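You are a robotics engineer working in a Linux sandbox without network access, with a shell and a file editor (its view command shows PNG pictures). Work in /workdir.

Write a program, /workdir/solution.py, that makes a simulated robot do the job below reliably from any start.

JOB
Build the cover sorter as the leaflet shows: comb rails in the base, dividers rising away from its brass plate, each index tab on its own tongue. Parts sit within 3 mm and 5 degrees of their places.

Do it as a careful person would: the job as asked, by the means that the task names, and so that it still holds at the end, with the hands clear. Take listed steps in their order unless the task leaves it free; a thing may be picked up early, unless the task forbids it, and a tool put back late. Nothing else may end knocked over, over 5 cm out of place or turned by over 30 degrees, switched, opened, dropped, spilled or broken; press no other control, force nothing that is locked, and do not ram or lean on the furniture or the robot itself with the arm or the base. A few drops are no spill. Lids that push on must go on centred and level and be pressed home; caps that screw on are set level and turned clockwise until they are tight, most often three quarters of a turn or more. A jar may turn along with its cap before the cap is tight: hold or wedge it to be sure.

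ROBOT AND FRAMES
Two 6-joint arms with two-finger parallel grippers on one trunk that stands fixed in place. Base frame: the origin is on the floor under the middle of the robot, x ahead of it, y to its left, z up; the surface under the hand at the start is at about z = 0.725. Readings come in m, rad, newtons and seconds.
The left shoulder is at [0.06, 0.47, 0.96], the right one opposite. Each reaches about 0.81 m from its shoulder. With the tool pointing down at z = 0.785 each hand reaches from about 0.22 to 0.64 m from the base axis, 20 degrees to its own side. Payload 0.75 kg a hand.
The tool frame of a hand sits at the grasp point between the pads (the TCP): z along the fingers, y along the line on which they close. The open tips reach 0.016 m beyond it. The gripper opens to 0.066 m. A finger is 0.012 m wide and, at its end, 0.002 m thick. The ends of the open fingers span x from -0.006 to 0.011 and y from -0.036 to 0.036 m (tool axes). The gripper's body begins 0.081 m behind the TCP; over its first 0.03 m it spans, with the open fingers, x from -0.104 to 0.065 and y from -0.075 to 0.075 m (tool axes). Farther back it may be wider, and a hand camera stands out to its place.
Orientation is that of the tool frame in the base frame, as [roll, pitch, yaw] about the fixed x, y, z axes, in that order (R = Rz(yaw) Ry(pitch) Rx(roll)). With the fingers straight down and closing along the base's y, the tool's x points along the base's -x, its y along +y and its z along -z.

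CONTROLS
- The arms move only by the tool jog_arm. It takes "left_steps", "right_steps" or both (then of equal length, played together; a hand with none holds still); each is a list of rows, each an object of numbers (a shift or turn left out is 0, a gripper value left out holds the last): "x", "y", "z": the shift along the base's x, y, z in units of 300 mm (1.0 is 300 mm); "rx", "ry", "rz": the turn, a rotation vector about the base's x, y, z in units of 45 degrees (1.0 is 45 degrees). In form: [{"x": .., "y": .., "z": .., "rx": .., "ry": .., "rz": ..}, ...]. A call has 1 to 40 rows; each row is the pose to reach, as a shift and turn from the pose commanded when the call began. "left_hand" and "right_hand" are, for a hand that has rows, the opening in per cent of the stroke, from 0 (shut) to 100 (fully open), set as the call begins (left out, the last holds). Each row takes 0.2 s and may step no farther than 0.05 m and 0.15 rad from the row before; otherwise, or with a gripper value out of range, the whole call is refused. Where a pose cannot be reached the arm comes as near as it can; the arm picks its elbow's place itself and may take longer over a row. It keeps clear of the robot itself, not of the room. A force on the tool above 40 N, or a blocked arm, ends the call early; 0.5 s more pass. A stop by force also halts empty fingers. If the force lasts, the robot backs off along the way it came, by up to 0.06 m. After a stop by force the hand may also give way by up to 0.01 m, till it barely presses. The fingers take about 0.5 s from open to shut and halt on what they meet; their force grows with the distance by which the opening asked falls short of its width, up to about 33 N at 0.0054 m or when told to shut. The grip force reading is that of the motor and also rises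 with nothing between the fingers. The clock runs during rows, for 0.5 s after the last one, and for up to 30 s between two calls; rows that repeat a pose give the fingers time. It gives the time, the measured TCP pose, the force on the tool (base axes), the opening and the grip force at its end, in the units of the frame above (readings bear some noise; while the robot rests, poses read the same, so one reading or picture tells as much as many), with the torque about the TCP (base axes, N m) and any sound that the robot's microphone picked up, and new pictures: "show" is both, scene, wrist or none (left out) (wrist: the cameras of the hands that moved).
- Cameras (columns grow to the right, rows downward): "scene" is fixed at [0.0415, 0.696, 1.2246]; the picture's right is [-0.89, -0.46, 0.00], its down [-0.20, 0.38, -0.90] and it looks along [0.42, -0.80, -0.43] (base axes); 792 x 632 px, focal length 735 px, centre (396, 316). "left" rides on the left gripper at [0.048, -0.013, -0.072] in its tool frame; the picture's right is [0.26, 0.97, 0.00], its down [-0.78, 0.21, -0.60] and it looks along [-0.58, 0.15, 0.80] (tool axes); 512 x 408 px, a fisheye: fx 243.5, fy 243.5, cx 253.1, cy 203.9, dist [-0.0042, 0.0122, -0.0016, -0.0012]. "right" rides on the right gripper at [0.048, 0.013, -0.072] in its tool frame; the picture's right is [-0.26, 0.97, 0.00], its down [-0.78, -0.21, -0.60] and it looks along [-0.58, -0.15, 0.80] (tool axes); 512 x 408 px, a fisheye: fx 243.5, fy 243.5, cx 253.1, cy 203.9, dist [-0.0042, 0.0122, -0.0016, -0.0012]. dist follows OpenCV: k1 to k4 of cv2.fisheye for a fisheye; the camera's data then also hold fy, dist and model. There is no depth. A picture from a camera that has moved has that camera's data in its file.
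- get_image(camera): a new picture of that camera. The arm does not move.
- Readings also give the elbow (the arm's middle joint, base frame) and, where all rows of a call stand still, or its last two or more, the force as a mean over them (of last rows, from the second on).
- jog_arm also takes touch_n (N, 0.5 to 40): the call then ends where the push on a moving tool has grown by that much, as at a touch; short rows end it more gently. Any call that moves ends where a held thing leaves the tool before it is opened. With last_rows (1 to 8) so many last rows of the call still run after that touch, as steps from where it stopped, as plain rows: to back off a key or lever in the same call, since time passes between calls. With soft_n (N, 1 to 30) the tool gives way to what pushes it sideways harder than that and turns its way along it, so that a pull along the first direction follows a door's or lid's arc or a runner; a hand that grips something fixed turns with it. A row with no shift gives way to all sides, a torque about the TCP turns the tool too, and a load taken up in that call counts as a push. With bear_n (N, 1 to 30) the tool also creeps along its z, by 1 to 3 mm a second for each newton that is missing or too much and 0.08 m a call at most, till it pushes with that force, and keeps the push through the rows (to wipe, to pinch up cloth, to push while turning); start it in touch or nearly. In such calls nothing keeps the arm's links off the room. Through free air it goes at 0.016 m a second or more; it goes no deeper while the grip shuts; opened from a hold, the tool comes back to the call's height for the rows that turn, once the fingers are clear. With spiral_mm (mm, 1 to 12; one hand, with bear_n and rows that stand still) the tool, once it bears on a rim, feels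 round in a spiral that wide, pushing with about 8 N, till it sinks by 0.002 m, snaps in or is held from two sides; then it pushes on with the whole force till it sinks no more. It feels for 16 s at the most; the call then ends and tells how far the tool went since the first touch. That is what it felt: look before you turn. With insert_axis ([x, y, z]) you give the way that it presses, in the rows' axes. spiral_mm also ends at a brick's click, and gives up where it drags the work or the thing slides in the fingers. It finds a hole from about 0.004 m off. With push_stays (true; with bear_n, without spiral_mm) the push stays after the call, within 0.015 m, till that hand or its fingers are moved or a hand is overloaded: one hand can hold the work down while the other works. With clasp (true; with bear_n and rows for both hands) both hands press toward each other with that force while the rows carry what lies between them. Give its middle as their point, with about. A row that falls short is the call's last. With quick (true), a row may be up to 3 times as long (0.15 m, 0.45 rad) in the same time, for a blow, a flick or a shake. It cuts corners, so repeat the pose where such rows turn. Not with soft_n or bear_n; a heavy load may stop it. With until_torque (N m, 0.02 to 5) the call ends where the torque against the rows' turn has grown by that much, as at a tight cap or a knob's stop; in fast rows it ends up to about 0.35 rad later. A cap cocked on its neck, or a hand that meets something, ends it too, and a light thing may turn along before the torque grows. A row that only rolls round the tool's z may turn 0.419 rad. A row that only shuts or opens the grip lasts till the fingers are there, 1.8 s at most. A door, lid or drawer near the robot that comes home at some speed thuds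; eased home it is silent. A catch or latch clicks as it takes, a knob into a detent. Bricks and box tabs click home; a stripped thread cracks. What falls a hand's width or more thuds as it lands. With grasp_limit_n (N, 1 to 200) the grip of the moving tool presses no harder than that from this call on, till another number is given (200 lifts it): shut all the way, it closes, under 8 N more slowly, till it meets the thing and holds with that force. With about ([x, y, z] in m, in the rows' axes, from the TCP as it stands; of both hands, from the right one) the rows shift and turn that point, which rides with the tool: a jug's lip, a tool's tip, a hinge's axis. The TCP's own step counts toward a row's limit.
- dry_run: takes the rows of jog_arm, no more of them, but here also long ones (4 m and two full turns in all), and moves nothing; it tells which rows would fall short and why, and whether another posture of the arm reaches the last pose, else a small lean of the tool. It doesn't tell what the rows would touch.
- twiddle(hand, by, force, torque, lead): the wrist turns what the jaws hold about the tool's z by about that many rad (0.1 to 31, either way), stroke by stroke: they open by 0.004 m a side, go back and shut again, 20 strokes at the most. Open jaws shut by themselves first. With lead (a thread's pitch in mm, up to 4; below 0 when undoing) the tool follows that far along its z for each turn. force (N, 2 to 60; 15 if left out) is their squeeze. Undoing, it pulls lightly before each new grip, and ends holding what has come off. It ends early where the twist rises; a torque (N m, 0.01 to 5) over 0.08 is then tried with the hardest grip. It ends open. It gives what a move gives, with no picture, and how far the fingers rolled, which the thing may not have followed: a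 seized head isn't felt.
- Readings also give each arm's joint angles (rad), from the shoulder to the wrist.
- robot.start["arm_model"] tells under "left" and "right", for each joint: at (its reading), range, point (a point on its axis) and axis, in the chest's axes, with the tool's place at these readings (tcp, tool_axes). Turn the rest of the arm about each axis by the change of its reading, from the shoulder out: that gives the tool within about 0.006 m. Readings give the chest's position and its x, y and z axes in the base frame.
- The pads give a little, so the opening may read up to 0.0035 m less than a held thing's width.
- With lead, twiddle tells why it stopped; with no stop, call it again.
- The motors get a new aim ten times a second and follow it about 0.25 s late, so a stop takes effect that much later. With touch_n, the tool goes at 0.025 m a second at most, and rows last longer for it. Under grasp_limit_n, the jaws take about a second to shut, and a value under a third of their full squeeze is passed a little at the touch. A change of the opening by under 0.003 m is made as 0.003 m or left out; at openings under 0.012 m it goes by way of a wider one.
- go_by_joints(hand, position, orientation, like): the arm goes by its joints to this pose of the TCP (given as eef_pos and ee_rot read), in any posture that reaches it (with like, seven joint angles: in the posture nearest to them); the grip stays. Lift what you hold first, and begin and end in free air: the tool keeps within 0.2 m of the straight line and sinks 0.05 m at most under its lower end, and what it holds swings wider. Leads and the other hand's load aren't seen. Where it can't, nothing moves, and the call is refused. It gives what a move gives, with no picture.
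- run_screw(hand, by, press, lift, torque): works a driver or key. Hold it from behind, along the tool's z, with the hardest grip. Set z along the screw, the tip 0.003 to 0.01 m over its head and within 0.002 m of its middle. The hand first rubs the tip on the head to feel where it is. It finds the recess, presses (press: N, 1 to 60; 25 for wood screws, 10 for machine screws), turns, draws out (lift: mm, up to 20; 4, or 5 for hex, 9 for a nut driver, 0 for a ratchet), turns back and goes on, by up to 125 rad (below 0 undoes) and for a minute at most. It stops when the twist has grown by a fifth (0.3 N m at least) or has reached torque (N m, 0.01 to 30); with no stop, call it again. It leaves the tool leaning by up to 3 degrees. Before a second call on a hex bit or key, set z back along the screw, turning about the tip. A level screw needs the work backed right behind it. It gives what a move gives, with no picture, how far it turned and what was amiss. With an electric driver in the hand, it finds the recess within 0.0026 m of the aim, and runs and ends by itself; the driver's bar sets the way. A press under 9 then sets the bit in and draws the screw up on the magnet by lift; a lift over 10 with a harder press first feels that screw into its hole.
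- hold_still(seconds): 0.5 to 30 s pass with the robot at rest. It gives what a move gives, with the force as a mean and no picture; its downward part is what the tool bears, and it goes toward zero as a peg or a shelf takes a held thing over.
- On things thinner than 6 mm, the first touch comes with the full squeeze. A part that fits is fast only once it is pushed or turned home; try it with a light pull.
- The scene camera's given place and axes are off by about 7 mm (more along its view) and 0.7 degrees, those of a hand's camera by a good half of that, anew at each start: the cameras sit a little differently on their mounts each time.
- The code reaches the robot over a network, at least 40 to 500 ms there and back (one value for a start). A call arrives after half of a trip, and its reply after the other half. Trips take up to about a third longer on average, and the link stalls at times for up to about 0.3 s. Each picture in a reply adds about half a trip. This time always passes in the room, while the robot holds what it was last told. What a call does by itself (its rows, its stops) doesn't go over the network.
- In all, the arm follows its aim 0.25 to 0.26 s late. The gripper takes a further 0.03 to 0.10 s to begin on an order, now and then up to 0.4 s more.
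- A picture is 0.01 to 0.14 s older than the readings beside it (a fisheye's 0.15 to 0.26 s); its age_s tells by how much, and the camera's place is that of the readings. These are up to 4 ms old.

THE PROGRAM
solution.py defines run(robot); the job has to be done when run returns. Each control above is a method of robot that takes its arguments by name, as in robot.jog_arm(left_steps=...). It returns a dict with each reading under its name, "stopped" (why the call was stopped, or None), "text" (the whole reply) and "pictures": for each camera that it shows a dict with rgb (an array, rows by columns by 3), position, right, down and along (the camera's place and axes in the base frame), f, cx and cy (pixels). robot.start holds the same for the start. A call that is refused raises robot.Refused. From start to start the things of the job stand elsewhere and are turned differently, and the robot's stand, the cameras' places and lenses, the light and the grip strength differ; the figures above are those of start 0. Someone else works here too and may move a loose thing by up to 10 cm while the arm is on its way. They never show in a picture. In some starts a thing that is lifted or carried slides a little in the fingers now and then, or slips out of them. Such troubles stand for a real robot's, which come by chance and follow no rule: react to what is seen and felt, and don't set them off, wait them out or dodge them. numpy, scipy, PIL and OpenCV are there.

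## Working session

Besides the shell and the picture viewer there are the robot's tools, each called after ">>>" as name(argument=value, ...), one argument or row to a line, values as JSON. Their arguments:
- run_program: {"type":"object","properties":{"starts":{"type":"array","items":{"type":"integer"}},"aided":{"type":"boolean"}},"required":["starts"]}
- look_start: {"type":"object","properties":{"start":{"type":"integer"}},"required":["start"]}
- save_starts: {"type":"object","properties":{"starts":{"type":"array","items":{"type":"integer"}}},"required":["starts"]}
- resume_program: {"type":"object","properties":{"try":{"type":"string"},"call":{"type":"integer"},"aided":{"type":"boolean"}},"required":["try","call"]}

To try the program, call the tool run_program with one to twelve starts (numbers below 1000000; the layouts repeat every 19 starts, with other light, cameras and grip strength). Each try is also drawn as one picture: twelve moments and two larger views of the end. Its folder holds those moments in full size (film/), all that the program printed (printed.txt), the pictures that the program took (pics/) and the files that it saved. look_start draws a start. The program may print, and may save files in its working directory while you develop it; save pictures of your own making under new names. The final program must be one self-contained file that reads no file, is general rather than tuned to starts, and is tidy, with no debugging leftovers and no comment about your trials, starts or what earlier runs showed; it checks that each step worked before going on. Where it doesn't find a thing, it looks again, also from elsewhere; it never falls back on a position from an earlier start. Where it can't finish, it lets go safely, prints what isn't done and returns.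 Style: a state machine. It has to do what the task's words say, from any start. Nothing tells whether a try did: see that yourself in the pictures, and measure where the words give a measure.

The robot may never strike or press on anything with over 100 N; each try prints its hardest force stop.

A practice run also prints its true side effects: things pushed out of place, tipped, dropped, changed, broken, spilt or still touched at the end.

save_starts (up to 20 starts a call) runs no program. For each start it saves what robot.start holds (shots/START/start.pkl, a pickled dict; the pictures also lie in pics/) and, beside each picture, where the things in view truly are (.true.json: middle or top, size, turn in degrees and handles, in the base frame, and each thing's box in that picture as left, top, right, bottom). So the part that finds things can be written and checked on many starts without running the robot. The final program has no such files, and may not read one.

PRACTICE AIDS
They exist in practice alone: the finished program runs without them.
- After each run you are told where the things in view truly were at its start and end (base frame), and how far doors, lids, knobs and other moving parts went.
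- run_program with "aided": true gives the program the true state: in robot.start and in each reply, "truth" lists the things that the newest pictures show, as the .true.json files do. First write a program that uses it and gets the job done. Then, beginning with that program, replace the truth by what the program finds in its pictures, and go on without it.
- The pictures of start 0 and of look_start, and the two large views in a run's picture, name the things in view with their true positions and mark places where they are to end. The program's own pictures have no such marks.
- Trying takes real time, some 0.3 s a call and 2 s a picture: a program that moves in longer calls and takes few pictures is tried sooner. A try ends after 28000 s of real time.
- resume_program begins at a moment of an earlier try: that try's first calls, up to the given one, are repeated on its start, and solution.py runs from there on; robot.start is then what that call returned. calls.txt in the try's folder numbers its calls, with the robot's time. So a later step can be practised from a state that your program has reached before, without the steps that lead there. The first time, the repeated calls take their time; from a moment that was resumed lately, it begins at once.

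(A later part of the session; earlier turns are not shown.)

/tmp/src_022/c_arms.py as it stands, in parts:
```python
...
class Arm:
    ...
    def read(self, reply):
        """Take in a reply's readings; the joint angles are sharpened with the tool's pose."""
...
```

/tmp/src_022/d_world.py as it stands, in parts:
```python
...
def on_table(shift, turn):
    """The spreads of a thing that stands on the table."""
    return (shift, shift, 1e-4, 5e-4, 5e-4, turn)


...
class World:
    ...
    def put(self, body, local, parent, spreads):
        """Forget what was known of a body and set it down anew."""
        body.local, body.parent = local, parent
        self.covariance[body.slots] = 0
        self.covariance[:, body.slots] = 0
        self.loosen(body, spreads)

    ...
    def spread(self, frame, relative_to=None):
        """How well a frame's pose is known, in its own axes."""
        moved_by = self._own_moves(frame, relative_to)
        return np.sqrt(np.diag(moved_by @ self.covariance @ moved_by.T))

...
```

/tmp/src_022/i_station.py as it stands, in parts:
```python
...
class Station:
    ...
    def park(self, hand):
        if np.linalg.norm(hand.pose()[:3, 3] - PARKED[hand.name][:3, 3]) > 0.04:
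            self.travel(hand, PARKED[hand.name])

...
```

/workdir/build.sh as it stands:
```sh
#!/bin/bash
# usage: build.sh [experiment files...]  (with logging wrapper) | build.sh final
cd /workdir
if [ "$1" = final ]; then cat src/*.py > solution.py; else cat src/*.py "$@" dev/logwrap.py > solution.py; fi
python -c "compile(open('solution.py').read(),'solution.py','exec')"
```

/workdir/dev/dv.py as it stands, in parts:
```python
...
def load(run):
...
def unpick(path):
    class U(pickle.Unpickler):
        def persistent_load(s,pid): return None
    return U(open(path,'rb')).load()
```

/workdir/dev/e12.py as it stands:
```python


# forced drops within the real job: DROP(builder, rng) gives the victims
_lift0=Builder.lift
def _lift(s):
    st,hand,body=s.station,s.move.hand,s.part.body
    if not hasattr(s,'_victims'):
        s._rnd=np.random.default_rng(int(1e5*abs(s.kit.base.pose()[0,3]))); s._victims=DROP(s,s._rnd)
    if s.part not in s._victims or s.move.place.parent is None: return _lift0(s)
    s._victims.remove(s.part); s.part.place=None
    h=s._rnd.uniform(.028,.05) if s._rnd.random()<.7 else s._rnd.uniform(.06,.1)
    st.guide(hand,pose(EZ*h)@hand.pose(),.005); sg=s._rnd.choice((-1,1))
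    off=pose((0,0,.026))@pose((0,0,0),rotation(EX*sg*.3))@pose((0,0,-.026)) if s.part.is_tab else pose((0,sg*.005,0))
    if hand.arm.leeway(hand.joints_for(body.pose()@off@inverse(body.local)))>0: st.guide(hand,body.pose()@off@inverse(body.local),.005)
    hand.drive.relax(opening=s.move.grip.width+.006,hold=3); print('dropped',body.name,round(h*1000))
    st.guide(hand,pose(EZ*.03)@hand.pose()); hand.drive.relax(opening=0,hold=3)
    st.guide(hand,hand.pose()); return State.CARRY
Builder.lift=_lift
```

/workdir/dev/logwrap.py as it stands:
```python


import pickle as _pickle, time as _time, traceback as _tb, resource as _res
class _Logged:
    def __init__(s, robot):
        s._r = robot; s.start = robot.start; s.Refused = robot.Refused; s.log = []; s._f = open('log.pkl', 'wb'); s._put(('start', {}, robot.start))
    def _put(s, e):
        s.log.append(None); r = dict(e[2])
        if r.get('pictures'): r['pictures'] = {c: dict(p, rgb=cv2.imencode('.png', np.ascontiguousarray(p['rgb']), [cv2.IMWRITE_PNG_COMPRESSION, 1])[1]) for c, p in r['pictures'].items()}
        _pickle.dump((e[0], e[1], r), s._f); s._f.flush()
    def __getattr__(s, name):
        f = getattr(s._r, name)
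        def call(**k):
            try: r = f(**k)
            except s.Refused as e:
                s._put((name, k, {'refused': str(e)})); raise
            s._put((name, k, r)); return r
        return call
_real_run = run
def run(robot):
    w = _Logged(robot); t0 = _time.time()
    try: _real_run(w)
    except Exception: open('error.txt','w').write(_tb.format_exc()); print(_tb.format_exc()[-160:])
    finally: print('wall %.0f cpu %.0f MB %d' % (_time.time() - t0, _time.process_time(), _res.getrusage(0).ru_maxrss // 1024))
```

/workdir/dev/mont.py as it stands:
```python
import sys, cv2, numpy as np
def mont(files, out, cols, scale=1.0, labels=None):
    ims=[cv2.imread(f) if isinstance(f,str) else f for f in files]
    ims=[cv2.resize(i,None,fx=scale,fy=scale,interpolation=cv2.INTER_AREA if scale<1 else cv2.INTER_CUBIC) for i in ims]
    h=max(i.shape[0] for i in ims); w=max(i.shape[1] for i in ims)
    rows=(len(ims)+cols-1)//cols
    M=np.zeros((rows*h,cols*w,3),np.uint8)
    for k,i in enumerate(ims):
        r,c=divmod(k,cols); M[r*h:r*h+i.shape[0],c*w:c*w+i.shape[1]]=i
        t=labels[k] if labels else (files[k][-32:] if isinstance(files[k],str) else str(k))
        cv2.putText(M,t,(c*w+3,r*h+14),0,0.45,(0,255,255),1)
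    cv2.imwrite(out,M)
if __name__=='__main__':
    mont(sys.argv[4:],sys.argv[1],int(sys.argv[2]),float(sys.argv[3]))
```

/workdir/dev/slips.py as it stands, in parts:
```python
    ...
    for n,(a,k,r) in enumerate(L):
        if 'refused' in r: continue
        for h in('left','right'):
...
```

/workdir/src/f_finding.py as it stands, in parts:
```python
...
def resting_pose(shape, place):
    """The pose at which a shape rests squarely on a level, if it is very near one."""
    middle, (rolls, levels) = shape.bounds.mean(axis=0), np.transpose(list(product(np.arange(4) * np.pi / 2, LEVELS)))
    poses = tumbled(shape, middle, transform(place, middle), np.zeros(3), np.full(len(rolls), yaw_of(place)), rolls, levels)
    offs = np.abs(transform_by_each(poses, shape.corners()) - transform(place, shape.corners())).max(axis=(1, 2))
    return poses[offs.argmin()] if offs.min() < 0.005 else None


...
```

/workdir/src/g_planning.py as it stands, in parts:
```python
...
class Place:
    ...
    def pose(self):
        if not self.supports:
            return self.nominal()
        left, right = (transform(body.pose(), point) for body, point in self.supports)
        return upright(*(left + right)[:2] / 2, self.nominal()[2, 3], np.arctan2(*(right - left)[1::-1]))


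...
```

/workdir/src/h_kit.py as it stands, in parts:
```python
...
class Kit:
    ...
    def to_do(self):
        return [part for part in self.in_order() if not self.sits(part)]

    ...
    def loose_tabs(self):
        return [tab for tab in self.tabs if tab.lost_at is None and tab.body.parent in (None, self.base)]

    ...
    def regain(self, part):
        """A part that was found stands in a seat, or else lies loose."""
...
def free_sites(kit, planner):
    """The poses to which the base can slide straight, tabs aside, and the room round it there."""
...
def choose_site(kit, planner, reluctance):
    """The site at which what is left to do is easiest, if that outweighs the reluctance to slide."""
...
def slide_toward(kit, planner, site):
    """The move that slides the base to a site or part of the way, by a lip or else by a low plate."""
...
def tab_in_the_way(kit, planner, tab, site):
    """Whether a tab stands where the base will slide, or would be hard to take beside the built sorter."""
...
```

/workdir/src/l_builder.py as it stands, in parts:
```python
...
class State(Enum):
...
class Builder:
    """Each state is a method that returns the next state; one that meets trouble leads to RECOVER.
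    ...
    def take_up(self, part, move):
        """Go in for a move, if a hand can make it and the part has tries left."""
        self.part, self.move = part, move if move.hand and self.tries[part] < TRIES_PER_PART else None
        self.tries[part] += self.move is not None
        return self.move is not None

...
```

```bash
cd /workdir; sed -i "s/if 'refused' in r: continue/if 'refused' in r or 'left_grip_force' not in r: continue/" dev/slips.py; python dev/slips.py 2.5 runs/014_start24 runs/014_start31 runs/020_start21 runs/020_start26 runs/020_start65 runs/020_start70 runs/020_start29 2>&1 | cut -c1-150 | head -60; cat > /tmp/x3.py <<'E'
exec(open('/workdir/dev/dv.py').read())
for run,ns,key in (('014_start24',range(582,589),'purple'),('014_start31',range(399,405),'divider')):
    L=load(run)
    for n in ns:
        e=L[n]; print(n,e[0],e[2].get('clock'),e[2].get('stopped'),[np.round(e[2][h+'_eef_pos'],3).tolist() for h in('left','right') if h+'_eef_pos' in e[2]],[ (t['centre'],t['tilt']) for t in e[2].get('truth') or [] if key in t['name'] and (key!='divider' or t['size'][2]<0.06)], [l for l in e[2].get('text','').split('\n') if 'sound' in l or 'heard' in l])
E
python /tmp/x3.py
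```

```text
runs/014_start24 holds 19
   102 left comb rail d=[ 2.8  5.1 -6.9] tilt 1 t=311
   136 left comb rail d=[ 2.   5.1 -5.1] tilt 0 t=392
   173 right plywood divider d=[-7.  -1.1 -2.6] tilt 1 t=474
   218 right plywood divider d=[-5.2  2.4  4. ] tilt 3 t=575
   311 right plywood divider d=[-6.9  0.5  1.6] tilt 2 t=774
   356 right plywood divider d=[-5.   0.9 -1.6] tilt 0 t=892
   396 right plywood divider d=[-4.7  1.  -0.9] tilt 0 t=973
   435 right plywood divider d=[-3.9  1.7 -1.5] tilt 1 t=1053
   481 right plywood divider d=[ 3.8 -1.5 -2. ] tilt 1 t=1142
   529 left green index tab d=[ 0.2 -2.1  2.7] tilt 1 t=1236
   558 left blue index tab d=[-1.5  4.6  5.4] tilt 2 t=1301
   585 left EMPTY t=1360
   620 left purple index tab d=[1.5 0.1 2.7] tilt 3 t=1457
   682 left red index tab d=[-2.8  3.   0.9] tilt 0 t=1593
runs/014_start31 holds 16
   134 left comb rail d=[-1.   0.7  4. ] tilt 1 t=357
   157 right plywood divider d=[ 6.4 -1.1  1. ] tilt 1 t=418
   201 right plywood divider d=[ 2.9 -1.4  3.8] tilt 1 t=508
   244 right plywood divider d=[ 5.3 -1.   1. ] tilt 0 t=596
   246 right plywood divider d=[-1.  -0.7  4.7] tilt 2 t=603
   280 right plywood divider d=[ 5.3 -2.7 -0.3] tilt 1 t=677
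   327 right plywood divider d=[ 3.3 -3.   0.2] tilt 0 t=800
   362 right plywood divider d=[ 3.5 -1.9  0.5] tilt 0 t=877
   434 right plywood divider d=[ 3.4 -2.9  0. ] tilt 0 t=1038
   477 left green index tab d=[ 3.1 -0.4 -0.2] tilt 1 t=1128
   527 left purple index tab d=[-1.8  1.8 -2.8] tilt 0 t=1244
runs/020_start21 holds 16
   91 left comb rail d=[  7.3 -14.8   3.6] tilt 1 t=272
   126 left comb rail d=[  6.2 -10.5   3.6] tilt 0 t=346
   200 right plywood divider d=[-3.3 -4.2  2.3] tilt 0 t=495
   288 right plywood divider d=[-2.7 -5.6  2.7] tilt 1 t=659
   322 right plywood divider d=[-5.  -3.7  8.3] tilt 4 t=727
   365 right plywood divider d=[-3.  -2.1  0.6] tilt 0 t=808
   406 right plywood divider d=[-3.6 -2.7  2.3] tilt 0 t=887
   447 left green index tab d=[4.9 5.6 1.6] tilt 1 t=971
   470 left blue index tab d=[-8.2 -3.3  3.7] tilt 1 t=1024
   493 left purple index tab d=[-7.5 -6.1  7. ] tilt 1 t=1077
   518 left red index tab d=[  3.9 -10.3  -2.2] tilt 0 t=1136
   543 left orange index tab d=[7.2 3.9 0.8] tilt 0 t=1200
   566 left yellow index tab d=[-7.5 -5.9  3.1] tilt 0 t=1253
runs/020_start26 holds 16
   153 right plywood divider d=[ 7.8 -3.   1.7] tilt 1 t=368
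   194 right plywood divider d=[ 5.7 -3.8  0.5] tilt 1 t=446
   235 right plywood divider d=[ 5.  -3.1 -0.3] tilt 1 t=526
   287 right plywood divider d=[ 4.1 -3.5 -0.5] tilt 1 t=622
   323 right plywood divider d=[ 4.8 -4.1 -1.3] tilt 0 t=694
   363 right plywood divider d=[ 2.8 -1.6 -0.6] tilt 0 t=771
   406 right plywood divider d=[ 4.3 -2.7 -1.2] tilt 1 t=852
   470 left blue index tab d=[ 1.2 -3.8 -2.5] tilt 1 t=993
   594 left yellow index tab d=[ 0.9  2.9 -5. ] tilt 1 t=1258
runs/020_start65 holds 16
   89 left comb rail d=[ 2.7 -1.6 -0.1] tilt 0 t=226
   132 left comb rail d=[ 3.  -0.3 -0.3] tilt 0 t=306
   467 left green index tab d=[ 0.7 -1.5  2.6] tilt 0 t=916
   493 left blue index tab d=[0.3 1.6 3. ] tilt 0 t=973
   520 left purple index tab d=[-0.1 -1.9  4.2] tilt 0 t=1028
   597 left yellow index tab d=[-0.4 -2.6  2.6] tilt 1 t=1196
runs/020_start70 holds 16
   37 left purple index tab d=[-8.  -4.6  1.3] tilt 0 t=120
582 jog_arm 1352.9 None [[0.601, 0.164, 0.749], [0.333, -0.388, 1.051]] [([0.597, 0.161, 0.738], 0)] []
583 jog_arm 1355.0 None [[0.598, 0.166, 0.768], [0.333, -0.388, 1.051]] [([0.594, 0.163, 0.756], 1)] []
584 jog_arm 1356.1 None [[0.598, 0.166, 0.768], [0.333, -0.388, 1.051]] [([0.594, 0.163, 0.757], 1)] []
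585 jog_arm 1359.5 stopped in row 6 (left hand): the held thing left the tool; the commanded pose is now the measured one [[0.59, 0.162, 0.872], [0.333, -0.388, 1.051]] [([0.594, 0.163, 0.738], 0)] []
586 jog_arm 1361.5 None [[0.59, 0.162, 0.872], [0.333, -0.388, 1.051]] [([0.594, 0.163, 0.738], 0)] []
587 jog_arm 1362.9 None [[0.581, 0.168, 0.907], [0.333, -0.388, 1.051]] [([0.594, 0.163, 0.738], 0)] []
588 go_by_joints 1364.0 None [[0.58, 0.168, 0.908], [0.333, -0.388, 1.051]] [([0.594, 0.163, 0.738], 0)] []
399 jog_arm 943.8 None [[0.289, 0.384, 1.03], [0.345, -0.271, 0.787]] [([0.347, -0.25, 0.763], 0)] []
400 jog_arm 945.5 None [[0.289, 0.384, 1.03], [0.345, -0.271, 0.787]] [([0.347, -0.25, 0.763], 0)] []
401 jog_arm 948.1 stopped in row 9 (right hand): the held thing left the tool; the commanded pose is now the measured one [[0.289, 0.384, 1.03], [0.345, -0.271, 0.824]] [([0.347, -0.253, 0.763], 0)] []
402 jog_arm 949.8 None [[0.289, 0.384, 1.03], [0.345, -0.272, 0.824]] [([0.347, -0.253, 0.763], 0)] []
403 jog_arm 951.3 None [[0.289, 0.384, 1.03], [0.34, -0.277, 0.862]] [([0.347, -0.253, 0.763], 0)] []
404 go_by_joints 952.4 None [[0.289, 0.384, 1.03], [0.34, -0.277, 0.863]] [([0.347, -0.253, 0.763], 0)] []
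```

```bash
cd /workdir; cat > dev/e12b.py <<'E'

DROP=lambda s,r:[s.kit.rails[r.integers(2)]]*int(r.random()<.6)+[s.kit.dividers[k] for k in r.permutation(7)[:2]]
E
cat > dev/e13.py <<'E'


# the base is slid by the robot and the estimate is then set back, as if someone had moved it
_site0=Builder.site
def _site(s):
    kit=s.kit
    if getattr(s,'_fake',None) is not None:
        s.station.park(s.move.hand); print('base moved by',np.round(1000*(kit.base.pose()-s._fake)[:2,3])); s.world.put(kit.base,s._fake,None,on_table(.001,.005)); s._fake=None; s.slides_left=0
    elif not hasattr(s,'_moved'):
        if not hasattr(s,'_when'): s._r2=np.random.default_rng(int(1e5*abs(kit.base.pose()[1,3]))); s._when=s._r2.choice((1,2,3,5,20,20))
        if 15-len(kit.to_do())>=s._when:
            s._moved=True; sites,room=free_sites(kit,s.planner); d=np.linalg.norm((sites-kit.base.pose())[:,:2,3],axis=1)
            for k in s._r2.permutation(np.flatnonzero((d>.035)&(d<.08)))[:6]:
                if not any(tab_in_the_way(kit,s.planner,t,sites[k]) for t in kit.loose_tabs()) and s.take_up(kit.board,slide_toward(kit,s.planner,sites[k])):
                    s._fake=kit.base.pose(); return State.APPROACH
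    return _site0(s)
Builder.site=_site
E
./build.sh dev/e12b.py dev/e12.py dev/e13.py dev/trace.py; cp -r src /tmp/src_023; cat dev/t29.py | head -60
```

```text
# offline: siting and a dry plan of the whole job on packs (truth-seeded); optional shift of the base by a "person" after N parts
import sys
_argv=sys.argv; __name__='x'
exec(open('/workdir/dev/c1.py').read())
def dry(run,after=None,seed=0,log=None):
    st,kit,sc=truth_kit(run); w=st.world; b=Builder.__new__(Builder)
    b.station,b.world,b.planner,b.kit,b.scout=st,w,st.planner,kit,sc; b.part=b.move=b.lost=None; b.tries=Counter(); b.slides_left=4; b.stuck=False; b.map_table()
    if kit.base.pose()[0,1]<0: pass
    out=[]; state=State.SITE; rnd=np.random.default_rng(seed); t0=time.time()
    while state is not State.INSPECT:
        if after is not None and 15-len(kit.to_do())==after and b.slides_left==0:
            after=None; sites,room=free_sites(kit,st.planner); d=np.linalg.norm(sites[:,:2,3]-kit.base.pose()[:2,3],axis=1)
            ok=np.flatnonzero((d>.05)&(d<.1)&np.array([all(kit.base.shape.distance(transform(inverse(s),t.body.corners()),.02).min()>.005 for t in kit.loose_tabs()) for s in sites]))
            if len(ok):
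                s=sites[rnd.choice(ok)]; out.append('PERSON%s'%np.round(100*(s-kit.base.pose())[:2,3])); w.put(kit.base,s,None,on_table(.001,.005)); b.slides_left=4; state=State.SITE
        try: state=getattr(b,state.name.lower())()
        except Trouble as e:
            out.append('STUCK '+b.part.body.name); b.slides_left=4; state=State.SITE; b.tries[b.part]+=1
            if b.tries[b.part]>2: break
        if state is State.APPROACH:
            m,p=b.move,b.part; nm=p.body.name.replace('divider ','d').replace(' tab','').replace('comb ','')
            if p is kit.board:
                out.append('SLIDE%s%s%.1f%s'%(np.round(100*(m.goal()-kit.base.pose())[:2,3]),m.hand.name[0],m.cost,'' if m.grip.width>.01 else 'P')); w.put(kit.base,m.goal(),None,on_table(.001,.005))
            else:
                if m.place is not p.home or m.cost>3: out.append('%s%s%s%.0f'%(nm,'' if m.place is p.home else '*',m.hand.name[0].upper(),m.cost))
                kit.rest(p,m.place,np.full(6,.001),m.turn)
            state=State.SITE
    return '%s %.0fs '%(run,time.time()-t0)+' '.join(out)
if len(_argv)>2:
    seen=set(); runs=[r for r in PACKS[::-1] if seed_of(r)%19 not in seen and not seen.add(seed_of(r)%19)]
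    for run in runs[int(_argv[1])::2]: print(dry(run,None if _argv[2]=='-' else int(_argv[2])),flush=True)
```

```bash
cd /workdir; cat > /tmp/x4.py <<'E'
exec(open('/workdir/dev/dv.py').read()); exec(open('/workdir/dev/trace.py').read())
b=unpick('/tmp/b_022_start44_834_choose.pkl'); tab=b.kit.tabs[1]
print(resting_pose(tab.body.shape,tab.body.pose())); b.kit.regain(tab); print(tab.body.pose(), b.world.spread(tab.body))
print(resting_pose(b.kit.tabs[0].body.shape,b.kit.tabs[0].body.pose()))
t=time.time(); s=choose_site(b.kit,b.planner,1.2); print(np.allclose(s,b.kit.base.pose()),time.time()-t)
E
OMP_NUM_THREADS=1 python /tmp/x4.py
```

```text
[[ 0.9865 -0.      0.1637  0.4798]
 [-0.1637 -0.      0.9865  0.1288]
 [ 0.     -1.     -0.      0.731 ]
 [ 0.      0.      0.      1.    ]]
[[ 0.9865 -0.      0.1637  0.4798]
 [-0.1637 -0.      0.9865  0.1288]
 [ 0.     -1.     -0.      0.731 ]
 [ 0.      0.      0.      1.    ]] [0.001  0.0001 0.001  0.0005 0.02   0.0005]
None
True 0.3135511875152588
```

>>> run_program(
  starts=[6,10,17,18,29,85],
  aided=true,
)

```text
start 6: the program ran to its end; ended at 893 s after 320 calls; force stops 0; side effects: none; picture: runs/023_start6/film.png
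truly, at the start (base frame, m): sorter base middle [0.402, -0.04, 0.735], turned -90.0 degrees; comb rail middle [0.386, 0.158, 0.759], turned -4.0 degrees; comb rail middle [0.383, 0.114, 0.759], turned -4.0 degrees; plywood divider middle [0.338, -0.287, 0.763], turned -104.0 degrees; plywood divider middle [0.301, -0.278, 0.773], turned -104.0 degrees; red index tab middle [0.34, 0.346, 0.738], turned 136.0 degrees; plywood divider middle [0.411, -0.306, 0.779], turned -104.0 degrees; orange index tab middle [0.483, 0.282, 0.738], turned 177.0 degrees; plywood divider middle [0.485, -0.325, 0.784], turned -104.0 degrees; yellow index tab middle [0.539, 0.288, 0.738], turned 4.0 degrees; plywood divider middle [0.374, -0.297, 0.79], turned -104.0 degrees; green index tab middle [0.313, 0.243, 0.738], turned 121.0 degrees; plywood divider middle [0.522, -0.334, 0.795], turned -104.0 degrees; blue index tab middle [0.523, 0.193, 0.738], turned -76.0 degrees; plywood divider middle [0.448, -0.315, 0.801], turned -104.0 degrees; purple index tab middle [0.5, 0.346, 0.738], turned -84.0 degrees
truly, at the end (base frame, m): sorter base middle [0.376, -0.055, 0.735], turned -93.0 degrees; comb rail middle [0.392, 0.221, 0.728], turned 5.0 degrees; comb rail middle [0.383, 0.115, 0.759], turned -4.0 degrees; plywood divider middle [0.338, -0.287, 0.763], turned -104.0 degrees; plywood divider middle [0.301, -0.278, 0.773], turned -104.0 degrees; red index tab middle [0.34, 0.346, 0.738], turned 136.0 degrees; plywood divider middle [0.411, -0.306, 0.779], turned -104.0 degrees; orange index tab middle [0.483, 0.282, 0.738], turned 177.0 degrees; plywood divider middle [0.485, -0.325, 0.784], turned -104.0 degrees; yellow index tab middle [0.539, 0.288, 0.738], turned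 4.0 degrees; plywood divider middle [0.374, -0.297, 0.79], turned -104.0 degrees; green index tab middle [0.308, 0.278, 0.738], turned 128.0 degrees; plywood divider middle [0.522, -0.334, 0.795], turned -104.0 degrees; blue index tab middle [0.523, 0.193, 0.738], turned -76.0 degrees; plywood divider middle [0.448, -0.315, 0.801], turned -104.0 degrees; purple index tab middle [0.5, 0.346, 0.738], turned -84.0 degrees
dropped comb rail 32
lift: the comb rail has slipped out of the fingers
choose: the comb rail cannot be brought to its place
choose: the comb rail cannot be brought to its place
choose: the comb rail cannot be brought to its place
choose: the comb rail cannot be brought to its place
choose: the comb rail cannot be brought to its place
choose: the comb rail cannot be brought to its place
choose: the comb rail cannot be brought to its place
choose: the comb rail cannot be brought to its place
choose: the comb rail cannot be brought to its place
choose: the comb rail cannot be brought to its place
choose: the comb rail cannot be brought to its place
choose: the comb rail cannot be brought to its place
not done: the comb rail is not in its place
not done: the comb rail is not in its place
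not done: the divider 7 is not in its place
not done: the divider 6 is not in its place
not done: the divider 5 is not in its place
not done: the divider 4 is not in its place
not done: the divider 3 is not in its place
not done: the divider 2 is not in its place
not done: the divider 1 is not in its place
not done: the green tab is not in its place
not done: the blue tab is not in its place
not done: the purple tab is not in its place
not done: the red tab is not in its place
not done: the orange tab is not in its place
not done: the yellow tab is not in its place
wall 1312 cpu 182 MB 416

start 10: the program ran to its end; ended at 2097 s after 905 calls; force stops 0; side effects: none; picture: runs/023_start10/film.png
truly, at the start (base frame, m): sorter base middle [0.422, -0.071, 0.735], turned -3.0 degrees; comb rail middle [0.401, 0.133, 0.759], turned 8.0 degrees; comb rail middle [0.407, 0.089, 0.759], turned 8.0 degrees; plywood divider middle [0.33, -0.326, 0.763], turned -91.0 degrees; plywood divider middle [0.292, -0.325, 0.773], turned -91.0 degrees; red index tab middle [0.635, 0.171, 0.738], turned -128.0 degrees; plywood divider middle [0.406, -0.327, 0.779], turned -91.0 degrees; orange index tab middle [0.277, 0.183, 0.738], turned 73.0 degrees; plywood divider middle [0.482, -0.329, 0.784], turned -91.0 degrees; yellow index tab middle [0.461, 0.308, 0.738], turned -87.0 degrees; plywood divider middle [0.368, -0.327, 0.79], turned -91.0 degrees; green index tab middle [0.581, 0.159, 0.738], turned -168.0 degrees; plywood divider middle [0.52, -0.33, 0.795], turned -91.0 degrees; blue index tab middle [0.436, 0.197, 0.738], turned 73.0 degrees; plywood divider middle [0.444, -0.328, 0.801], turned -91.0 degrees; purple index tab middle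 [0.495, 0.246, 0.738], turned -49.0 degrees
truly, at the end (base frame, m): sorter base middle [0.347, -0.062, 0.735], turned 2.0 degrees; comb rail middle [0.435, -0.058, 0.761], turned -88.0 degrees; comb rail middle [0.259, -0.065, 0.761], turned -88.0 degrees; plywood divider middle [0.313, -0.337, 0.763], turned -87.0 degrees; plywood divider middle [0.275, -0.339, 0.773], turned -87.0 degrees; red index tab middle [0.635, 0.171, 0.738], turned -128.0 degrees; plywood divider middle [0.385, -0.333, 0.78], turned -86.0 degrees; orange index tab middle [0.277, 0.183, 0.738], turned 73.0 degrees; plywood divider middle [0.427, -0.331, 0.776], turned -87.0 degrees; yellow index tab middle [0.461, 0.308, 0.738], turned -87.0 degrees; plywood divider middle [0.346, -0.034, 0.8], turned 2.0 degrees; green index tab middle [0.581, 0.159, 0.738], turned -168.0 degrees; plywood divider middle [0.345, -0.005, 0.805], turned 2.0 degrees; blue index tab middle [0.436, 0.197, 0.738], turned 73.0 degrees; plywood divider middle [0.344, 0.022, 0.811], turned 2.0 degrees; purple index tab middle [0.495, 0.246, 0.738], turned -49.0 degrees
dropped comb rail 48
lift: the comb rail has slipped out of the fingers
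base moved by [ 73. -13.]
carry: the base is not where it should be
approach: the divider rack is not where it should be
survey: the divider rack is not found
survey: the divider rack is not found
survey: the divider rack is not found
approach: the divider 6 is not where it should be
dropped divider 6 46
lift: the divider 6 has slipped out of the fingers
approach: the divider 4 is not where it should be
choose: the divider 4 cannot be brought to its place
choose: the divider 4 cannot be brought to its place
choose: the divider 4 cannot be brought to its place
choose: the divider 4 cannot be brought to its place
choose: the divider 4 cannot be brought to its place
choose: the divider 4 cannot be brought to its place
choose: the divider 4 cannot be brought to its place
choose: the divider 4 cannot be brought to its place
choose: the divider 4 cannot be brought to its place
choose: the divider 4 cannot be brought to its place
choose: the divider 4 cannot be brought to its place
choose: the divider 4 cannot be brought to its place
not done: the divider 4 is not in its place
not done: the divider 3 is not in its place
not done: the divider 2 is not in its place
not done: the divider 1 is not in its place
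not done: the green tab is not in its place
not done: the blue tab is not in its place
not done: the purple tab is not in its place
not done: the red tab is not in its place
not done: the orange tab is not in its place
not done: the yellow tab is not in its place
wall 3163 cpu 440 MB 428

start 17: the program ran to its end; ended at 1721 s after 813 calls; force stops 0; side effects: none; picture: runs/023_start17/film.png
truly, at the start (base frame, m): sorter base middle [0.5, -0.06, 0.735], turned -2.0 degrees; comb rail middle [0.429, 0.186, 0.759], turned -8.0 degrees; comb rail middle [0.423, 0.142, 0.759], turned -8.0 degrees; plywood divider middle [0.34, -0.333, 0.763], turned -81.0 degrees; plywood divider middle [0.302, -0.339, 0.773], turned -81.0 degrees; red index tab middle [0.359, 0.019, 0.738], turned -51.0 degrees; plywood divider middle [0.415, -0.321, 0.779], turned -81.0 degrees; orange index tab middle [0.567, 0.104, 0.738], turned -26.0 degrees; plywood divider middle [0.49, -0.309, 0.784], turned -81.0 degrees; yellow index tab middle [0.421, 0.307, 0.738], turned 82.0 degrees; plywood divider middle [0.377, -0.327, 0.79], turned -81.0 degrees; green index tab middle [0.611, 0.278, 0.738], turned -27.0 degrees; plywood divider middle [0.527, -0.302, 0.795], turned -81.0 degrees; blue index tab middle [0.267, 0.225, 0.738], turned -76.0 degrees; plywood divider middle [0.452, -0.315, 0.801], turned -81.0 degrees; purple index tab middle [0.487, 0.282, 0.738], turned 137.0 degrees
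truly, at the end (base frame, m): sorter base middle [0.42, -0.061, 0.735], turned 6.0 degrees; comb rail middle [0.332, -0.07, 0.761], turned 96.0 degrees; comb rail middle [0.507, -0.051, 0.761], turned -84.0 degrees; plywood divider middle [0.429, -0.144, 0.773], turned 6.0 degrees; plywood divider middle [0.426, -0.116, 0.784], turned 6.0 degrees; red index tab middle [0.357, -0.124, 0.825], turned -174.0 degrees; plywood divider middle [0.423, -0.088, 0.789], turned 6.0 degrees; orange index tab middle [0.381, -0.093, 0.836], turned -174.0 degrees; plywood divider middle [0.42, -0.061, 0.794], turned 6.0 degrees; yellow index tab middle [0.405, -0.062, 0.847], turned -174.0 degrees; plywood divider middle [0.416, -0.033, 0.8], turned 6.0 degrees; green index tab middle [0.43, -0.032, 0.858], turned -174.0 degrees; plywood divider middle [0.413, -0.004, 0.805], turned 6.0 degrees; blue index tab middle [0.455, 0.0, 0.869], turned 6.0 degrees; plywood divider middle [0.41, 0.023, 0.811], turned 6.0 degrees; purple index tab middle [0.48, 0.031, 0.88], turned 6.0 degrees
dropped divider 5 33
lift: the divider 5 has slipped out of the fingers
base moved by [ 44. -48.]
lift: the base is not where it should be
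dropped divider 1 61
lift: the divider 1 has slipped out of the fingers
release: the green tab does not sit right
wall 2838 cpu 234 MB 420

start 18: the program ran to its end; ended at 993 s after 379 calls; force stops 0; side effects: none; picture: runs/023_start18/film.png
truly, at the start (base frame, m): sorter base middle [0.466, -0.052, 0.735], turned -89.0 degrees; comb rail middle [0.515, 0.184, 0.759], turned 0.0 degrees; comb rail middle [0.515, 0.14, 0.759], turned 0.0 degrees; plywood divider middle [0.38, -0.316, 0.763], turned -85.0 degrees; plywood divider middle [0.342, -0.319, 0.773], turned -85.0 degrees; red index tab middle [0.542, 0.271, 0.738], turned 34.0 degrees; plywood divider middle [0.456, -0.309, 0.779], turned -85.0 degrees; orange index tab middle [0.462, 0.255, 0.738], turned 40.0 degrees; plywood divider middle [0.531, -0.302, 0.784], turned -85.0 degrees; yellow index tab middle [0.713, 0.274, 0.738], turned 120.0 degrees; plywood divider middle [0.418, -0.312, 0.79], turned -85.0 degrees; green index tab middle [0.672, 0.198, 0.738], turned 83.0 degrees; plywood divider middle [0.569, -0.298, 0.795], turned -85.0 degrees; blue index tab middle [0.44, 0.392, 0.738], turned 4.0 degrees; plywood divider middle [0.493, -0.305, 0.801], turned -85.0 degrees; purple index tab middle [0.353, 0.119, 0.738], turned 105.0 degrees
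truly, at the end (base frame, m): sorter base middle [0.421, -0.052, 0.735], turned -99.0 degrees; comb rail middle [0.407, -0.139, 0.761], turned -9.0 degrees; comb rail middle [0.514, 0.094, 0.728], turned -3.0 degrees; plywood divider middle [0.38, -0.316, 0.763], turned -85.0 degrees; plywood divider middle [0.342, -0.319, 0.773], turned -85.0 degrees; red index tab middle [0.542, 0.271, 0.738], turned 34.0 degrees; plywood divider middle [0.456, -0.309, 0.779], turned -85.0 degrees; orange index tab middle [0.462, 0.255, 0.738], turned 40.0 degrees; plywood divider middle [0.531, -0.302, 0.784], turned -85.0 degrees; yellow index tab middle [0.713, 0.274, 0.738], turned 120.0 degrees; plywood divider middle [0.418, -0.312, 0.79], turned -85.0 degrees; green index tab middle [0.672, 0.198, 0.738], turned 83.0 degrees; plywood divider middle [0.569, -0.298, 0.795], turned -85.0 degrees; blue index tab middle [0.44, 0.392, 0.738], turned 4.0 degrees; plywood divider middle [0.493, -0.305, 0.801], turned -85.0 degrees; purple index tab middle [0.399, 0.311, 0.738], turned -1.0 degrees
base moved by [ -1. -37.]
approach: the base is not where it should be
dropped comb rail 68
lift: the comb rail has slipped out of the fingers
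choose: the comb rail cannot be brought to its place
choose: the comb rail cannot be brought to its place
choose: the comb rail cannot be brought to its place
choose: the comb rail cannot be brought to its place
choose: the comb rail cannot be brought to its place
choose: the comb rail cannot be brought to its place
choose: the comb rail cannot be brought to its place
choose: the comb rail cannot be brought to its place
choose: the comb rail cannot be brought to its place
choose: the comb rail cannot be brought to its place
not done: the comb rail is not in its place
not done: the divider 7 is not in its place
not done: the divider 6 is not in its place
not done: the divider 5 is not in its place
not done: the divider 4 is not in its place
not done: the divider 3 is not in its place
not done: the divider 2 is not in its place
not done: the divider 1 is not in its place
not done: the green tab is not in its place
not done: the blue tab is not in its place
not done: the purple tab is not in its place
not done: the red tab is not in its place
not done: the orange tab is not in its place
not done: the yellow tab is not in its place
wall 1439 cpu 172 MB 404

start 29: the program ran to its end; ended at 1657 s after 840 calls; force stops 0; side effects: none; picture: runs/023_start29/film.png
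truly, at the start (base frame, m): sorter base middle [0.422, -0.071, 0.735], turned -3.0 degrees; comb rail middle [0.401, 0.133, 0.759], turned 8.0 degrees; comb rail middle [0.407, 0.089, 0.759], turned 8.0 degrees; plywood divider middle [0.33, -0.326, 0.763], turned -91.0 degrees; plywood divider middle [0.292, -0.325, 0.773], turned -91.0 degrees; red index tab middle [0.635, 0.171, 0.738], turned -128.0 degrees; plywood divider middle [0.406, -0.327, 0.779], turned -91.0 degrees; orange index tab middle [0.277, 0.183, 0.738], turned 73.0 degrees; plywood divider middle [0.482, -0.329, 0.784], turned -91.0 degrees; yellow index tab middle [0.461, 0.308, 0.738], turned -87.0 degrees; plywood divider middle [0.368, -0.327, 0.79], turned -91.0 degrees; green index tab middle [0.581, 0.159, 0.738], turned -168.0 degrees; plywood divider middle [0.52, -0.33, 0.795], turned -91.0 degrees; blue index tab middle [0.436, 0.197, 0.738], turned 73.0 degrees; plywood divider middle [0.444, -0.328, 0.801], turned -91.0 degrees; purple index tab middle [0.495, 0.246, 0.738], turned -49.0 degrees
truly, at the end (base frame, m): sorter base middle [0.346, -0.072, 0.735], turned 13.0 degrees; comb rail middle [0.431, -0.052, 0.761], turned 103.0 degrees; comb rail middle [0.26, -0.093, 0.761], turned -77.0 degrees; plywood divider middle [0.365, -0.154, 0.773], turned 13.0 degrees; plywood divider middle [0.358, -0.127, 0.783], turned 13.0 degrees; red index tab middle [0.29, -0.143, 0.825], turned -167.0 degrees; plywood divider middle [0.352, -0.1, 0.789], turned 13.0 degrees; orange index tab middle [0.312, -0.11, 0.836], turned -167.0 degrees; plywood divider middle [0.345, -0.072, 0.794], turned 13.0 degrees; yellow index tab middle [0.332, -0.076, 0.847], turned -167.0 degrees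; plywood divider middle [0.339, -0.045, 0.8], turned 13.0 degrees; green index tab middle [0.353, -0.042, 0.858], turned -166.0 degrees; plywood divider middle [0.332, -0.018, 0.805], turned 13.0 degrees; blue index tab middle [0.373, -0.008, 0.869], turned 13.0 degrees; plywood divider middle [0.326, 0.009, 0.811], turned 13.0 degrees; purple index tab middle [0.394, 0.025, 0.88], turned -167.0 degrees
base moved by [-47. -10.]
approach: the base is not where it should be
dropped divider 6 97
lift: the divider 6 has slipped out of the fingers
grasp: the divider 6 is not between the fingers
dropped divider 2 38
lift: the divider 2 has slipped out of the fingers
wall 2757 cpu 244 MB 424

start 85: the program ran to its end; ended at 3590 s after 1128 calls; force stops 0; side effects: none; picture: runs/023_start85/film.png
truly, at the start (base frame, m): sorter base middle [0.483, 0.033, 0.735], turned -103.0 degrees; comb rail middle [0.41, 0.286, 0.759], turned -5.0 degrees; comb rail middle [0.406, 0.242, 0.759], turned -5.0 degrees; plywood divider middle [0.321, -0.232, 0.763], turned -87.0 degrees; plywood divider middle [0.283, -0.233, 0.773], turned -87.0 degrees; red index tab middle [0.473, 0.452, 0.738], turned -164.0 degrees; plywood divider middle [0.397, -0.228, 0.779], turned -87.0 degrees; orange index tab middle [0.518, 0.371, 0.738], turned 148.0 degrees; plywood divider middle [0.473, -0.225, 0.784], turned -87.0 degrees; yellow index tab middle [0.308, 0.066, 0.738], turned -124.0 degrees; plywood divider middle [0.359, -0.23, 0.79], turned -87.0 degrees; green index tab middle [0.724, 0.428, 0.738], turned 29.0 degrees; plywood divider middle [0.511, -0.223, 0.795], turned -87.0 degrees; blue index tab middle [0.566, 0.222, 0.738], turned 35.0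 degrees; plywood divider middle [0.435, -0.226, 0.801], turned -87.0 degrees; purple index tab middle [0.539, 0.291, 0.738], turned -91.0 degrees
truly, at the end (base frame, m): sorter base middle [0.384, 0.081, 0.735], turned -96.0 degrees; comb rail middle [0.393, 0.168, 0.761], turned 174.0 degrees; comb rail middle [0.376, -0.007, 0.761], turned 174.0 degrees; plywood divider middle [0.3, 0.088, 0.773], turned -96.0 degrees; plywood divider middle [0.328, 0.086, 0.783], turned -96.0 degrees; red index tab middle [0.335, 0.155, 0.825], turned 84.0 degrees; plywood divider middle [0.356, 0.083, 0.789], turned -96.0 degrees; orange index tab middle [0.36, 0.125, 0.836], turned 84.0 degrees; plywood divider middle [0.384, 0.08, 0.795], turned -96.0 degrees; yellow index tab middle [0.397, 0.092, 0.848], turned 77.0 degrees; plywood divider middle [0.413, 0.078, 0.8], turned -96.0 degrees; green index tab middle [0.413, 0.064, 0.858], turned -99.0 degrees; plywood divider middle [0.44, 0.075, 0.805], turned -96.0 degrees; blue index tab middle [0.435, 0.033, 0.869], turned -96.0 degrees; plywood divider middle [0.467, 0.073, 0.811], turned -96.0 degrees; purple index tab middle [0.461, 0.003, 0.88], turned -96.0 degrees
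dropped divider 5 73
lift: the divider 5 has slipped out of the fingers
dropped divider 4 29
lift: the divider 4 has slipped out of the fingers
release: the yellow tab does not sit right
approach: the yellow tab is not where it should be
search: the yellow tab is not found
search: the yellow tab is not found
search: the yellow tab is not found
search: the yellow tab is not found
search: the yellow tab is not found
search: the yellow tab is not found
search: the yellow tab is not found
search: the yellow tab is not found
search: the yellow tab is not found
not done: the yellow tab is not in its place
wall 5060 cpu 673 MB 469
```

```bash
cd /workdir; cat > dev/tv.sh <<'E'
#!/bin/bash
grep -v "^[0-9]* [0-9]*    \(   fit\|bring\|steady\|look\|base\)" runs/$1/trace.txt | grep -v "GRASP ->\|APPROACH ->\|SEAT ->\|CARRY -> \|SITE -> CHOOSE\|RELEASE -> \|LIFT -> \|RECOVER ->\|SEARCH ->" | cut -c1-${2:-170}
E
chmod +x dev/tv.sh; python dev/judge.py runs/023_start17 runs/023_start29; dev/tv.sh 023_start85 | sed -n 1,48p; grep -v "   fit" runs/023_start85/trace.txt | grep -B42 -A8 "does not sit" | cut -c1-170
```

```text
runs/023_start17 OK div5:1.6/0 yel3:1.2/0 rai-1:1.1/0 maxtilt 0
runs/023_start29 OK div1:1.3/0 div5:1.1/0 div3:1.1/0 maxtilt 0
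21 46 SURVEY -> SEARCH base [483.0 31.9 725.0] -102.9
29 115    search yellow tab [300.0 72.0 725.0] True [0.64 0.64 0.65] [307.3 64.6 724.4] up [ 0.   -0.01  1.  ]
29 115 SITE -> APPROACH yellow tab left grip [3.5 -0.0 23.0][ 0.  0. -1.] cost 0.1 home False goal [420.0 375.0 725.0] 0
48 178 SITE -> APPROACH base left grip [-98.2 -3.5 30.5][ 0.  0. -1.] cost 0.0 home False goal [377.7 79.7 725.0] -97
82 255 SLIDE -> SITE base [381.5 80.2 725.3] -95.4
82 255 CHOOSE -> APPROACH comb rail left grip [8.7 0.0 43.4][ 0.34  0.   -0.94] cost 0.1 home True goal [373.1 -7.4 737.3] -5
117 338 CHOOSE -> APPROACH comb rail left grip [8.7 0.0 43.4][ 0.34  0.   -0.94] cost 0.1 home True goal [389.6 168.1 736.8] -5
152 416 CHOOSE -> APPROACH divider 7 right grip [20.3 -0.0 115.9][-0.57  0.   -0.82] cost 0.2 home True goal [466.7 71.1 745.0] -96
195 506 CHOOSE -> APPROACH divider 6 right grip [20.0 -0.0 105.4][-0.5   0.   -0.87] cost 2.1 home True goal [439.0 74.2 744.8] -96
238 591 CHOOSE -> APPROACH divider 5 right grip [-8.0 -0.0 94.4][-0.5   0.   -0.87] cost 2.0 home True goal [410.9 77.2 744.7] -96
250 621 LIFT TROUBLE Trouble('the divider 5 has slipped out of the fingers')
271 671 SURVEY -> SEARCH base [382.8 79.4 724.5] -95.6
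278 713    search divider 5 [351.1 -234.2 837.5] True [0.88 0.87 0.88 0.33 0.32] [355.8 -232.2 746.0] up [0.46 0.02 0.89]
278 713 CHOOSE -> APPROACH divider 5 right grip [46.9 -0.0 95.9][-0.26  0.   -0.97] cost 3.2 home True goal [411.1 77.2 744.5] -96
320 817 CHOOSE -> APPROACH divider 4 right grip [46.5 -0.0 85.3][-0.17  0.   -0.98] cost 1.7 home True goal [383.2 80.2 744.6] -96
332 845 LIFT TROUBLE Trouble('the divider 4 has slipped out of the fingers')
353 896 SURVEY -> SEARCH base [382.9 79.8 724.6] -95.6
359 927    search divider 4 [465.1 -227.7 793.2] True [0.85 0.86 0.84 0.48 0.46 0.21 0.15 0.26 0.27] [465.5 -227.0 750.2] up [-0. -0.  1.]
359 927 CHOOSE -> APPROACH divider 4 right grip [46.9 -0.0 84.9][-0.26  0.   -0.97] cost 1.7 home True goal [383.3 80.3 744.6] -96
400 1014 CHOOSE -> APPROACH divider 3 right grip [18.9 -0.0 73.9][-0.26  0.   -0.97] cost 1.2 home True goal [355.3 82.5 744.5] -96
443 1097 CHOOSE -> APPROACH divider 2 right grip [18.5 -0.0 63.3][-0.17  0.   -0.98] cost 1.2 home True goal [327.2 85.5 744.4] -96
487 1183 CHOOSE -> APPROACH divider 1 right grip [18.0 -0.0 52.7][-0.09  0.   -1.  ] cost 1.0 home True goal [299.2 88.2 744.4] -96
525 1262 CHOOSE -> APPROACH green tab left grip [-6.0 0.0 20.4][ 0.5   0.   -0.87] cost 1.5 home True goal [410.1 63.0 845.0] -96
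558 1343 CHOOSE -> APPROACH blue tab left grip [2.4 -0.0 23.5][ 0.17 -0.   -0.98] cost 0.2 home True goal [434.8 32.4 856.0] -96
583 1402 CHOOSE -> APPROACH purple tab left grip [5.3 -0.0 21.4][-0.34  0.   -0.94] cost 0.7 home True goal [460.0 1.3 867.0] 84
609 1461 CHOOSE -> APPROACH red tab left grip [3.5 -0.0 23.0][ 0.  0. -1.] cost 0.0 home True goal [333.3 154.5 811.7] -96
636 1521 CHOOSE -> APPROACH orange tab left grip [-3.5 0.0 23.0][ 0.  0. -1.] cost 0.1 home True goal [359.0 124.3 822.9] 84
663 1580 CHOOSE -> APPROACH yellow tab left grip [-0.0 -3.5 23.0][ 0.  0. -1.] cost 0.4 home True goal [384.5 93.7 834.0] -96
701 1660 RELEASE TROUBLE Trouble('the yellow tab does not sit right')
722 1712 SURVEY -> SEARCH base [382.8 79.6 724.5] -95.6
722 1712 CHOOSE -> APPROACH yellow tab left grip [-0.0 0.0 23.9][-0.    0.5  -0.87] cost 2.5 home True goal [384.1 93.1 834.0] -96
727 1733 APPROACH TROUBLE Trouble('the yellow tab is not where it should be')
747 1781 SURVEY -> SEARCH base [383.0 79.6 724.5] -95.6
757 1837    search yellow tab [507.0 105.0 725.0] False [0. 0. 0.] [388.5 92.4 826.1] up [0.07 0.01 1.  ]
764 1879    search yellow tab [388.4 92.4 826.1] False [0.   0.   0.   0.43 0.45] [388.5 92.5 826.2] up [0.07 0.01 1.  ]
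770 1912    search yellow tab [246.0 -120.0 725.0] False [0. 0. 0.] [388.5 92.5 826.2] up [0.07 0.01 1.  ]
770 1912 SEARCH TROUBLE Trouble('the yellow tab is not found')
789 1977 SURVEY -> SEARCH base [383.0 79.8 724.5] -95.6
797 2023    search yellow tab [246.0 -102.0 725.0] False [0. 0. 0.] [388.5 92.5 826.2] up [0.07 0.01 1.  ]
806 2076    search yellow tab [388.4 92.4 826.1] False [0.   0.   0.   0.36 0.37] [388.4 92.5 826.2] up [0.07 0.01 1.  ]
813 2118    search yellow tab [414.0 564.0 725.0] False [0. 0. 0.] [388.5 92.5 826.2] up [0.07 0.01 1.  ]
813 2118 SEARCH TROUBLE Trouble('the yellow tab is not found')
833 2177 SURVEY -> SEARCH base [383.1 79.7 724.5] -95.6
843 2235    search yellow tab [498.0 24.0 725.0] False [0. 0. 0.] [388.5 92.5 826.2] up [0.07 0.01 1.  ]
851 2283    search yellow tab [388.4 92.4 826.1] False [0.   0.   0.   0.33 0.33] [388.5 92.5 826.2] up [0.07 0.01 1.  ]
859 2335    search yellow tab [528.0 138.0 725.0] False [0. 0. 0.] [388.4 92.5 826.2] up [0.07 0.01 1.  ]
859 2335 SEARCH TROUBLE Trouble('the yellow tab is not found')
879 2397 SURVEY -> SEARCH base [383.0 79.7 724.5] -95.6
643 1539 GRASP -> LIFT tool off [1.2 -0.0 0.7] [0.0 5.3 0.0] w 11.2
645 1542 LIFT -> CARRY tool off [1.5 -0.2 1.1] [-0.3 -1.3 -0.1] w 11.2
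649 1554    look ->  [0.2 0.0 32.0 32.0] yaw 0.3 sd [0.2 0.1 0.3 3.4 8.2 3.4] ERR[-0.1 -0.1 0.3]
649 1554 CARRY -> SEAT tool off [1.2 -0.2 1.4] [-0.3 -5.1 0.7] w 11.2
650 1558    bring  [0.0 0.0 18.0] got [0.3 -0.4 18.3 18.3] rot [-0.7 -1.6 0.0]
651 1559    look ->  [0.2 -0.5 17.7 17.7] yaw 0.4 sd [0.2 0.1 0.3 3.3 7.7 3.3] ERR[-0.1 -0.6 0.1]
652 1562    bring  [0.0 0.0 13.0] got [0.5 -0.5 13.2 13.2] rot [-0.3 -4.6 0.7]
653 1563    bring  [0.0 0.0 13.0] got [0.1 0.3 11.7 11.7] rot [2.8 2.9 -1.8]
654 1565    steady [0.0 0.0 7.7] got [0.6 -0.3 8.4 8.4] rot [-1.5 4.9 -1.8]
655 1566    steady [0.0 0.0 3.7] got [0.9 1.1 2.1 2.1] rot [2.5 -9.7 -2.6]
656 1568    steady [0.0 0.0 3.0] got [-0.3 0.0 2.6 2.6] rot [4.3 1.0 4.5]
657 1569    steady [0.0 -0.0 -1.4] got [0.0 -1.3 0.2 0.2] rot [-9.3 0.9 -1.3]
658 1571    steady [0.0 -0.0 -2.0] got [-0.0 -0.3 0.0 0.0] rot [-3.1 0.0 -3.4]
659 1572    look ->  [-0.4 -0.4 -0.2 -0.2] yaw -2.0 sd [0.3 0.1 0.4 3.6 11.0 3.7] ERR[0.1 -0.4 0.2]
659 1572 SEAT -> RELEASE 
663 1580 RELEASE -> SITE rest [0.2 0.2 0.0] [-14.2 7.5 -3.1] ERR[-0.2 0.4 0.4]
663 1580 SITE -> CHOOSE 
663 1580 CHOOSE -> APPROACH yellow tab left grip [-0.0 -3.5 23.0][ 0.  0. -1.] cost 0.4 home True goal [384.5 93.7 834.0] -96
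668 1596 APPROACH -> GRASP tool off [0.1 -0.8 -0.3] [4.4 0.1 1.5] w 46.2
669 1597 GRASP -> LIFT tool off [-0.1 -0.0 -0.3] [0.0 -0.8 -0.0] w 31.3
671 1600 LIFT -> CARRY tool off [0.4 -0.1 -0.2] [-0.2 -3.8 1.2] w 31.3
675 1612    look ->  [0.7 -1.7 27.3 27.3] yaw -5.4 sd [0.3 0.4 0.7 8.5 3.9 3.7] ERR[-0.4 -2.3 -4.1]
675 1612 CARRY -> SEAT tool off [3.0 -0.1 -4.2] [0.3 -58.7 0.6] w 31.3
676 1616    bring  [0.0 0.0 18.0] got [0.4 -0.2 17.7 17.7] rot [-1.0 -1.6 -0.4]
677 1617    look ->  [0.3 -0.5 17.0 17.0] yaw -0.2 sd [0.2 0.3 0.5 6.8 3.8 3.5] ERR[-0.5 -3.2 -4.5]
678 1620    bring  [-0.0 0.0 13.0] got [0.1 0.2 12.9 12.9] rot [1.4 -2.3 -0.1]
679 1621    steady [-0.0 0.0 8.9] got [-0.4 0.2 8.1 8.1] rot [1.0 -1.3 0.6]
680 1623    steady [-0.0 0.0 4.9] got [-1.1 -0.7 4.5 4.5] rot [-5.7 5.5 0.1]
681 1624    steady [-0.0 0.0 3.0] got [-0.8 1.8 4.4 4.4] rot [3.3 -0.9 2.6]
682 1626    steady [-0.0 0.0 0.4] got [-0.2 2.1 4.5 4.5] rot [7.6 -4.8 1.8]
684 1628    look ->  [0.1 0.0 4.4 4.4] yaw 1.2 sd [0.2 0.3 0.5 6.2 3.8 3.3] ERR[-0.6 -2.8 -5.1]
685 1631    bring  [0.0 0.0 6.4] got [-0.4 0.1 6.2 6.2] rot [3.0 -0.5 -1.5]
686 1633    steady [0.0 0.0 2.2] got [-0.2 0.7 4.0 4.0] rot [1.9 1.0 -0.9]
687 1634    steady [0.0 0.0 -1.8] got [0.3 3.4 3.8 3.8] rot [7.6 -7.6 7.2]
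689 1637    look ->  [0.6 5.2 4.2 4.2] yaw 7.3 sd [0.2 0.3 0.5 6.2 3.7 3.2] ERR[-0.6 -3.0 -5.3]
690 1640    bring  [0.0 0.0 6.2] got [-0.4 0.2 5.4 5.4] rot [-5.0 1.5 3.2]
691 1641    steady [0.0 0.0 1.4] got [-1.0 0.8 4.1 4.1] rot [5.9 4.3 -2.2]
692 1643    steady [0.0 0.0 -2.0] got [-0.5 1.5 4.1 4.1] rot [11.4 -1.0 -1.5]
694 1646    look ->  [-0.3 0.2 3.9 3.9] yaw -1.8 sd [0.2 0.3 0.5 6.2 3.7 3.1] ERR[-0.7 -3.0 -5.6]
695 1649    steady [0.0 -0.0 -0.1] got [0.0 1.8 4.0 4.0] rot [6.8 -6.9 3.4]
697 1651    look ->  [-0.2 2.4 4.0 4.0] yaw 3.2 sd [0.2 0.3 0.5 6.2 3.7 3.0] ERR[-0.4 -3.6 -5.5]
697 1651 SEAT -> RELEASE 
701 1660 RELEASE TROUBLE Trouble('the yellow tab does not sit right')
703 1664 RECOVER -> SURVEY 
722 1712 SURVEY -> SEARCH base [382.8 79.6 724.5] -95.6
722 1712 SEARCH -> SITE 
722 1712 SITE -> CHOOSE 
722 1712 CHOOSE -> APPROACH yellow tab left grip [-0.0 0.0 23.9][-0.    0.5  -0.87] cost 2.5 home True goal [384.1 93.1 834.0] -96
727 1733 APPROACH TROUBLE Trouble('the yellow tab is not where it should be')
729 1737 RECOVER -> SURVEY 
747 1781 SURVEY -> SEARCH base [383.0 79.6 724.5] -95.6
```

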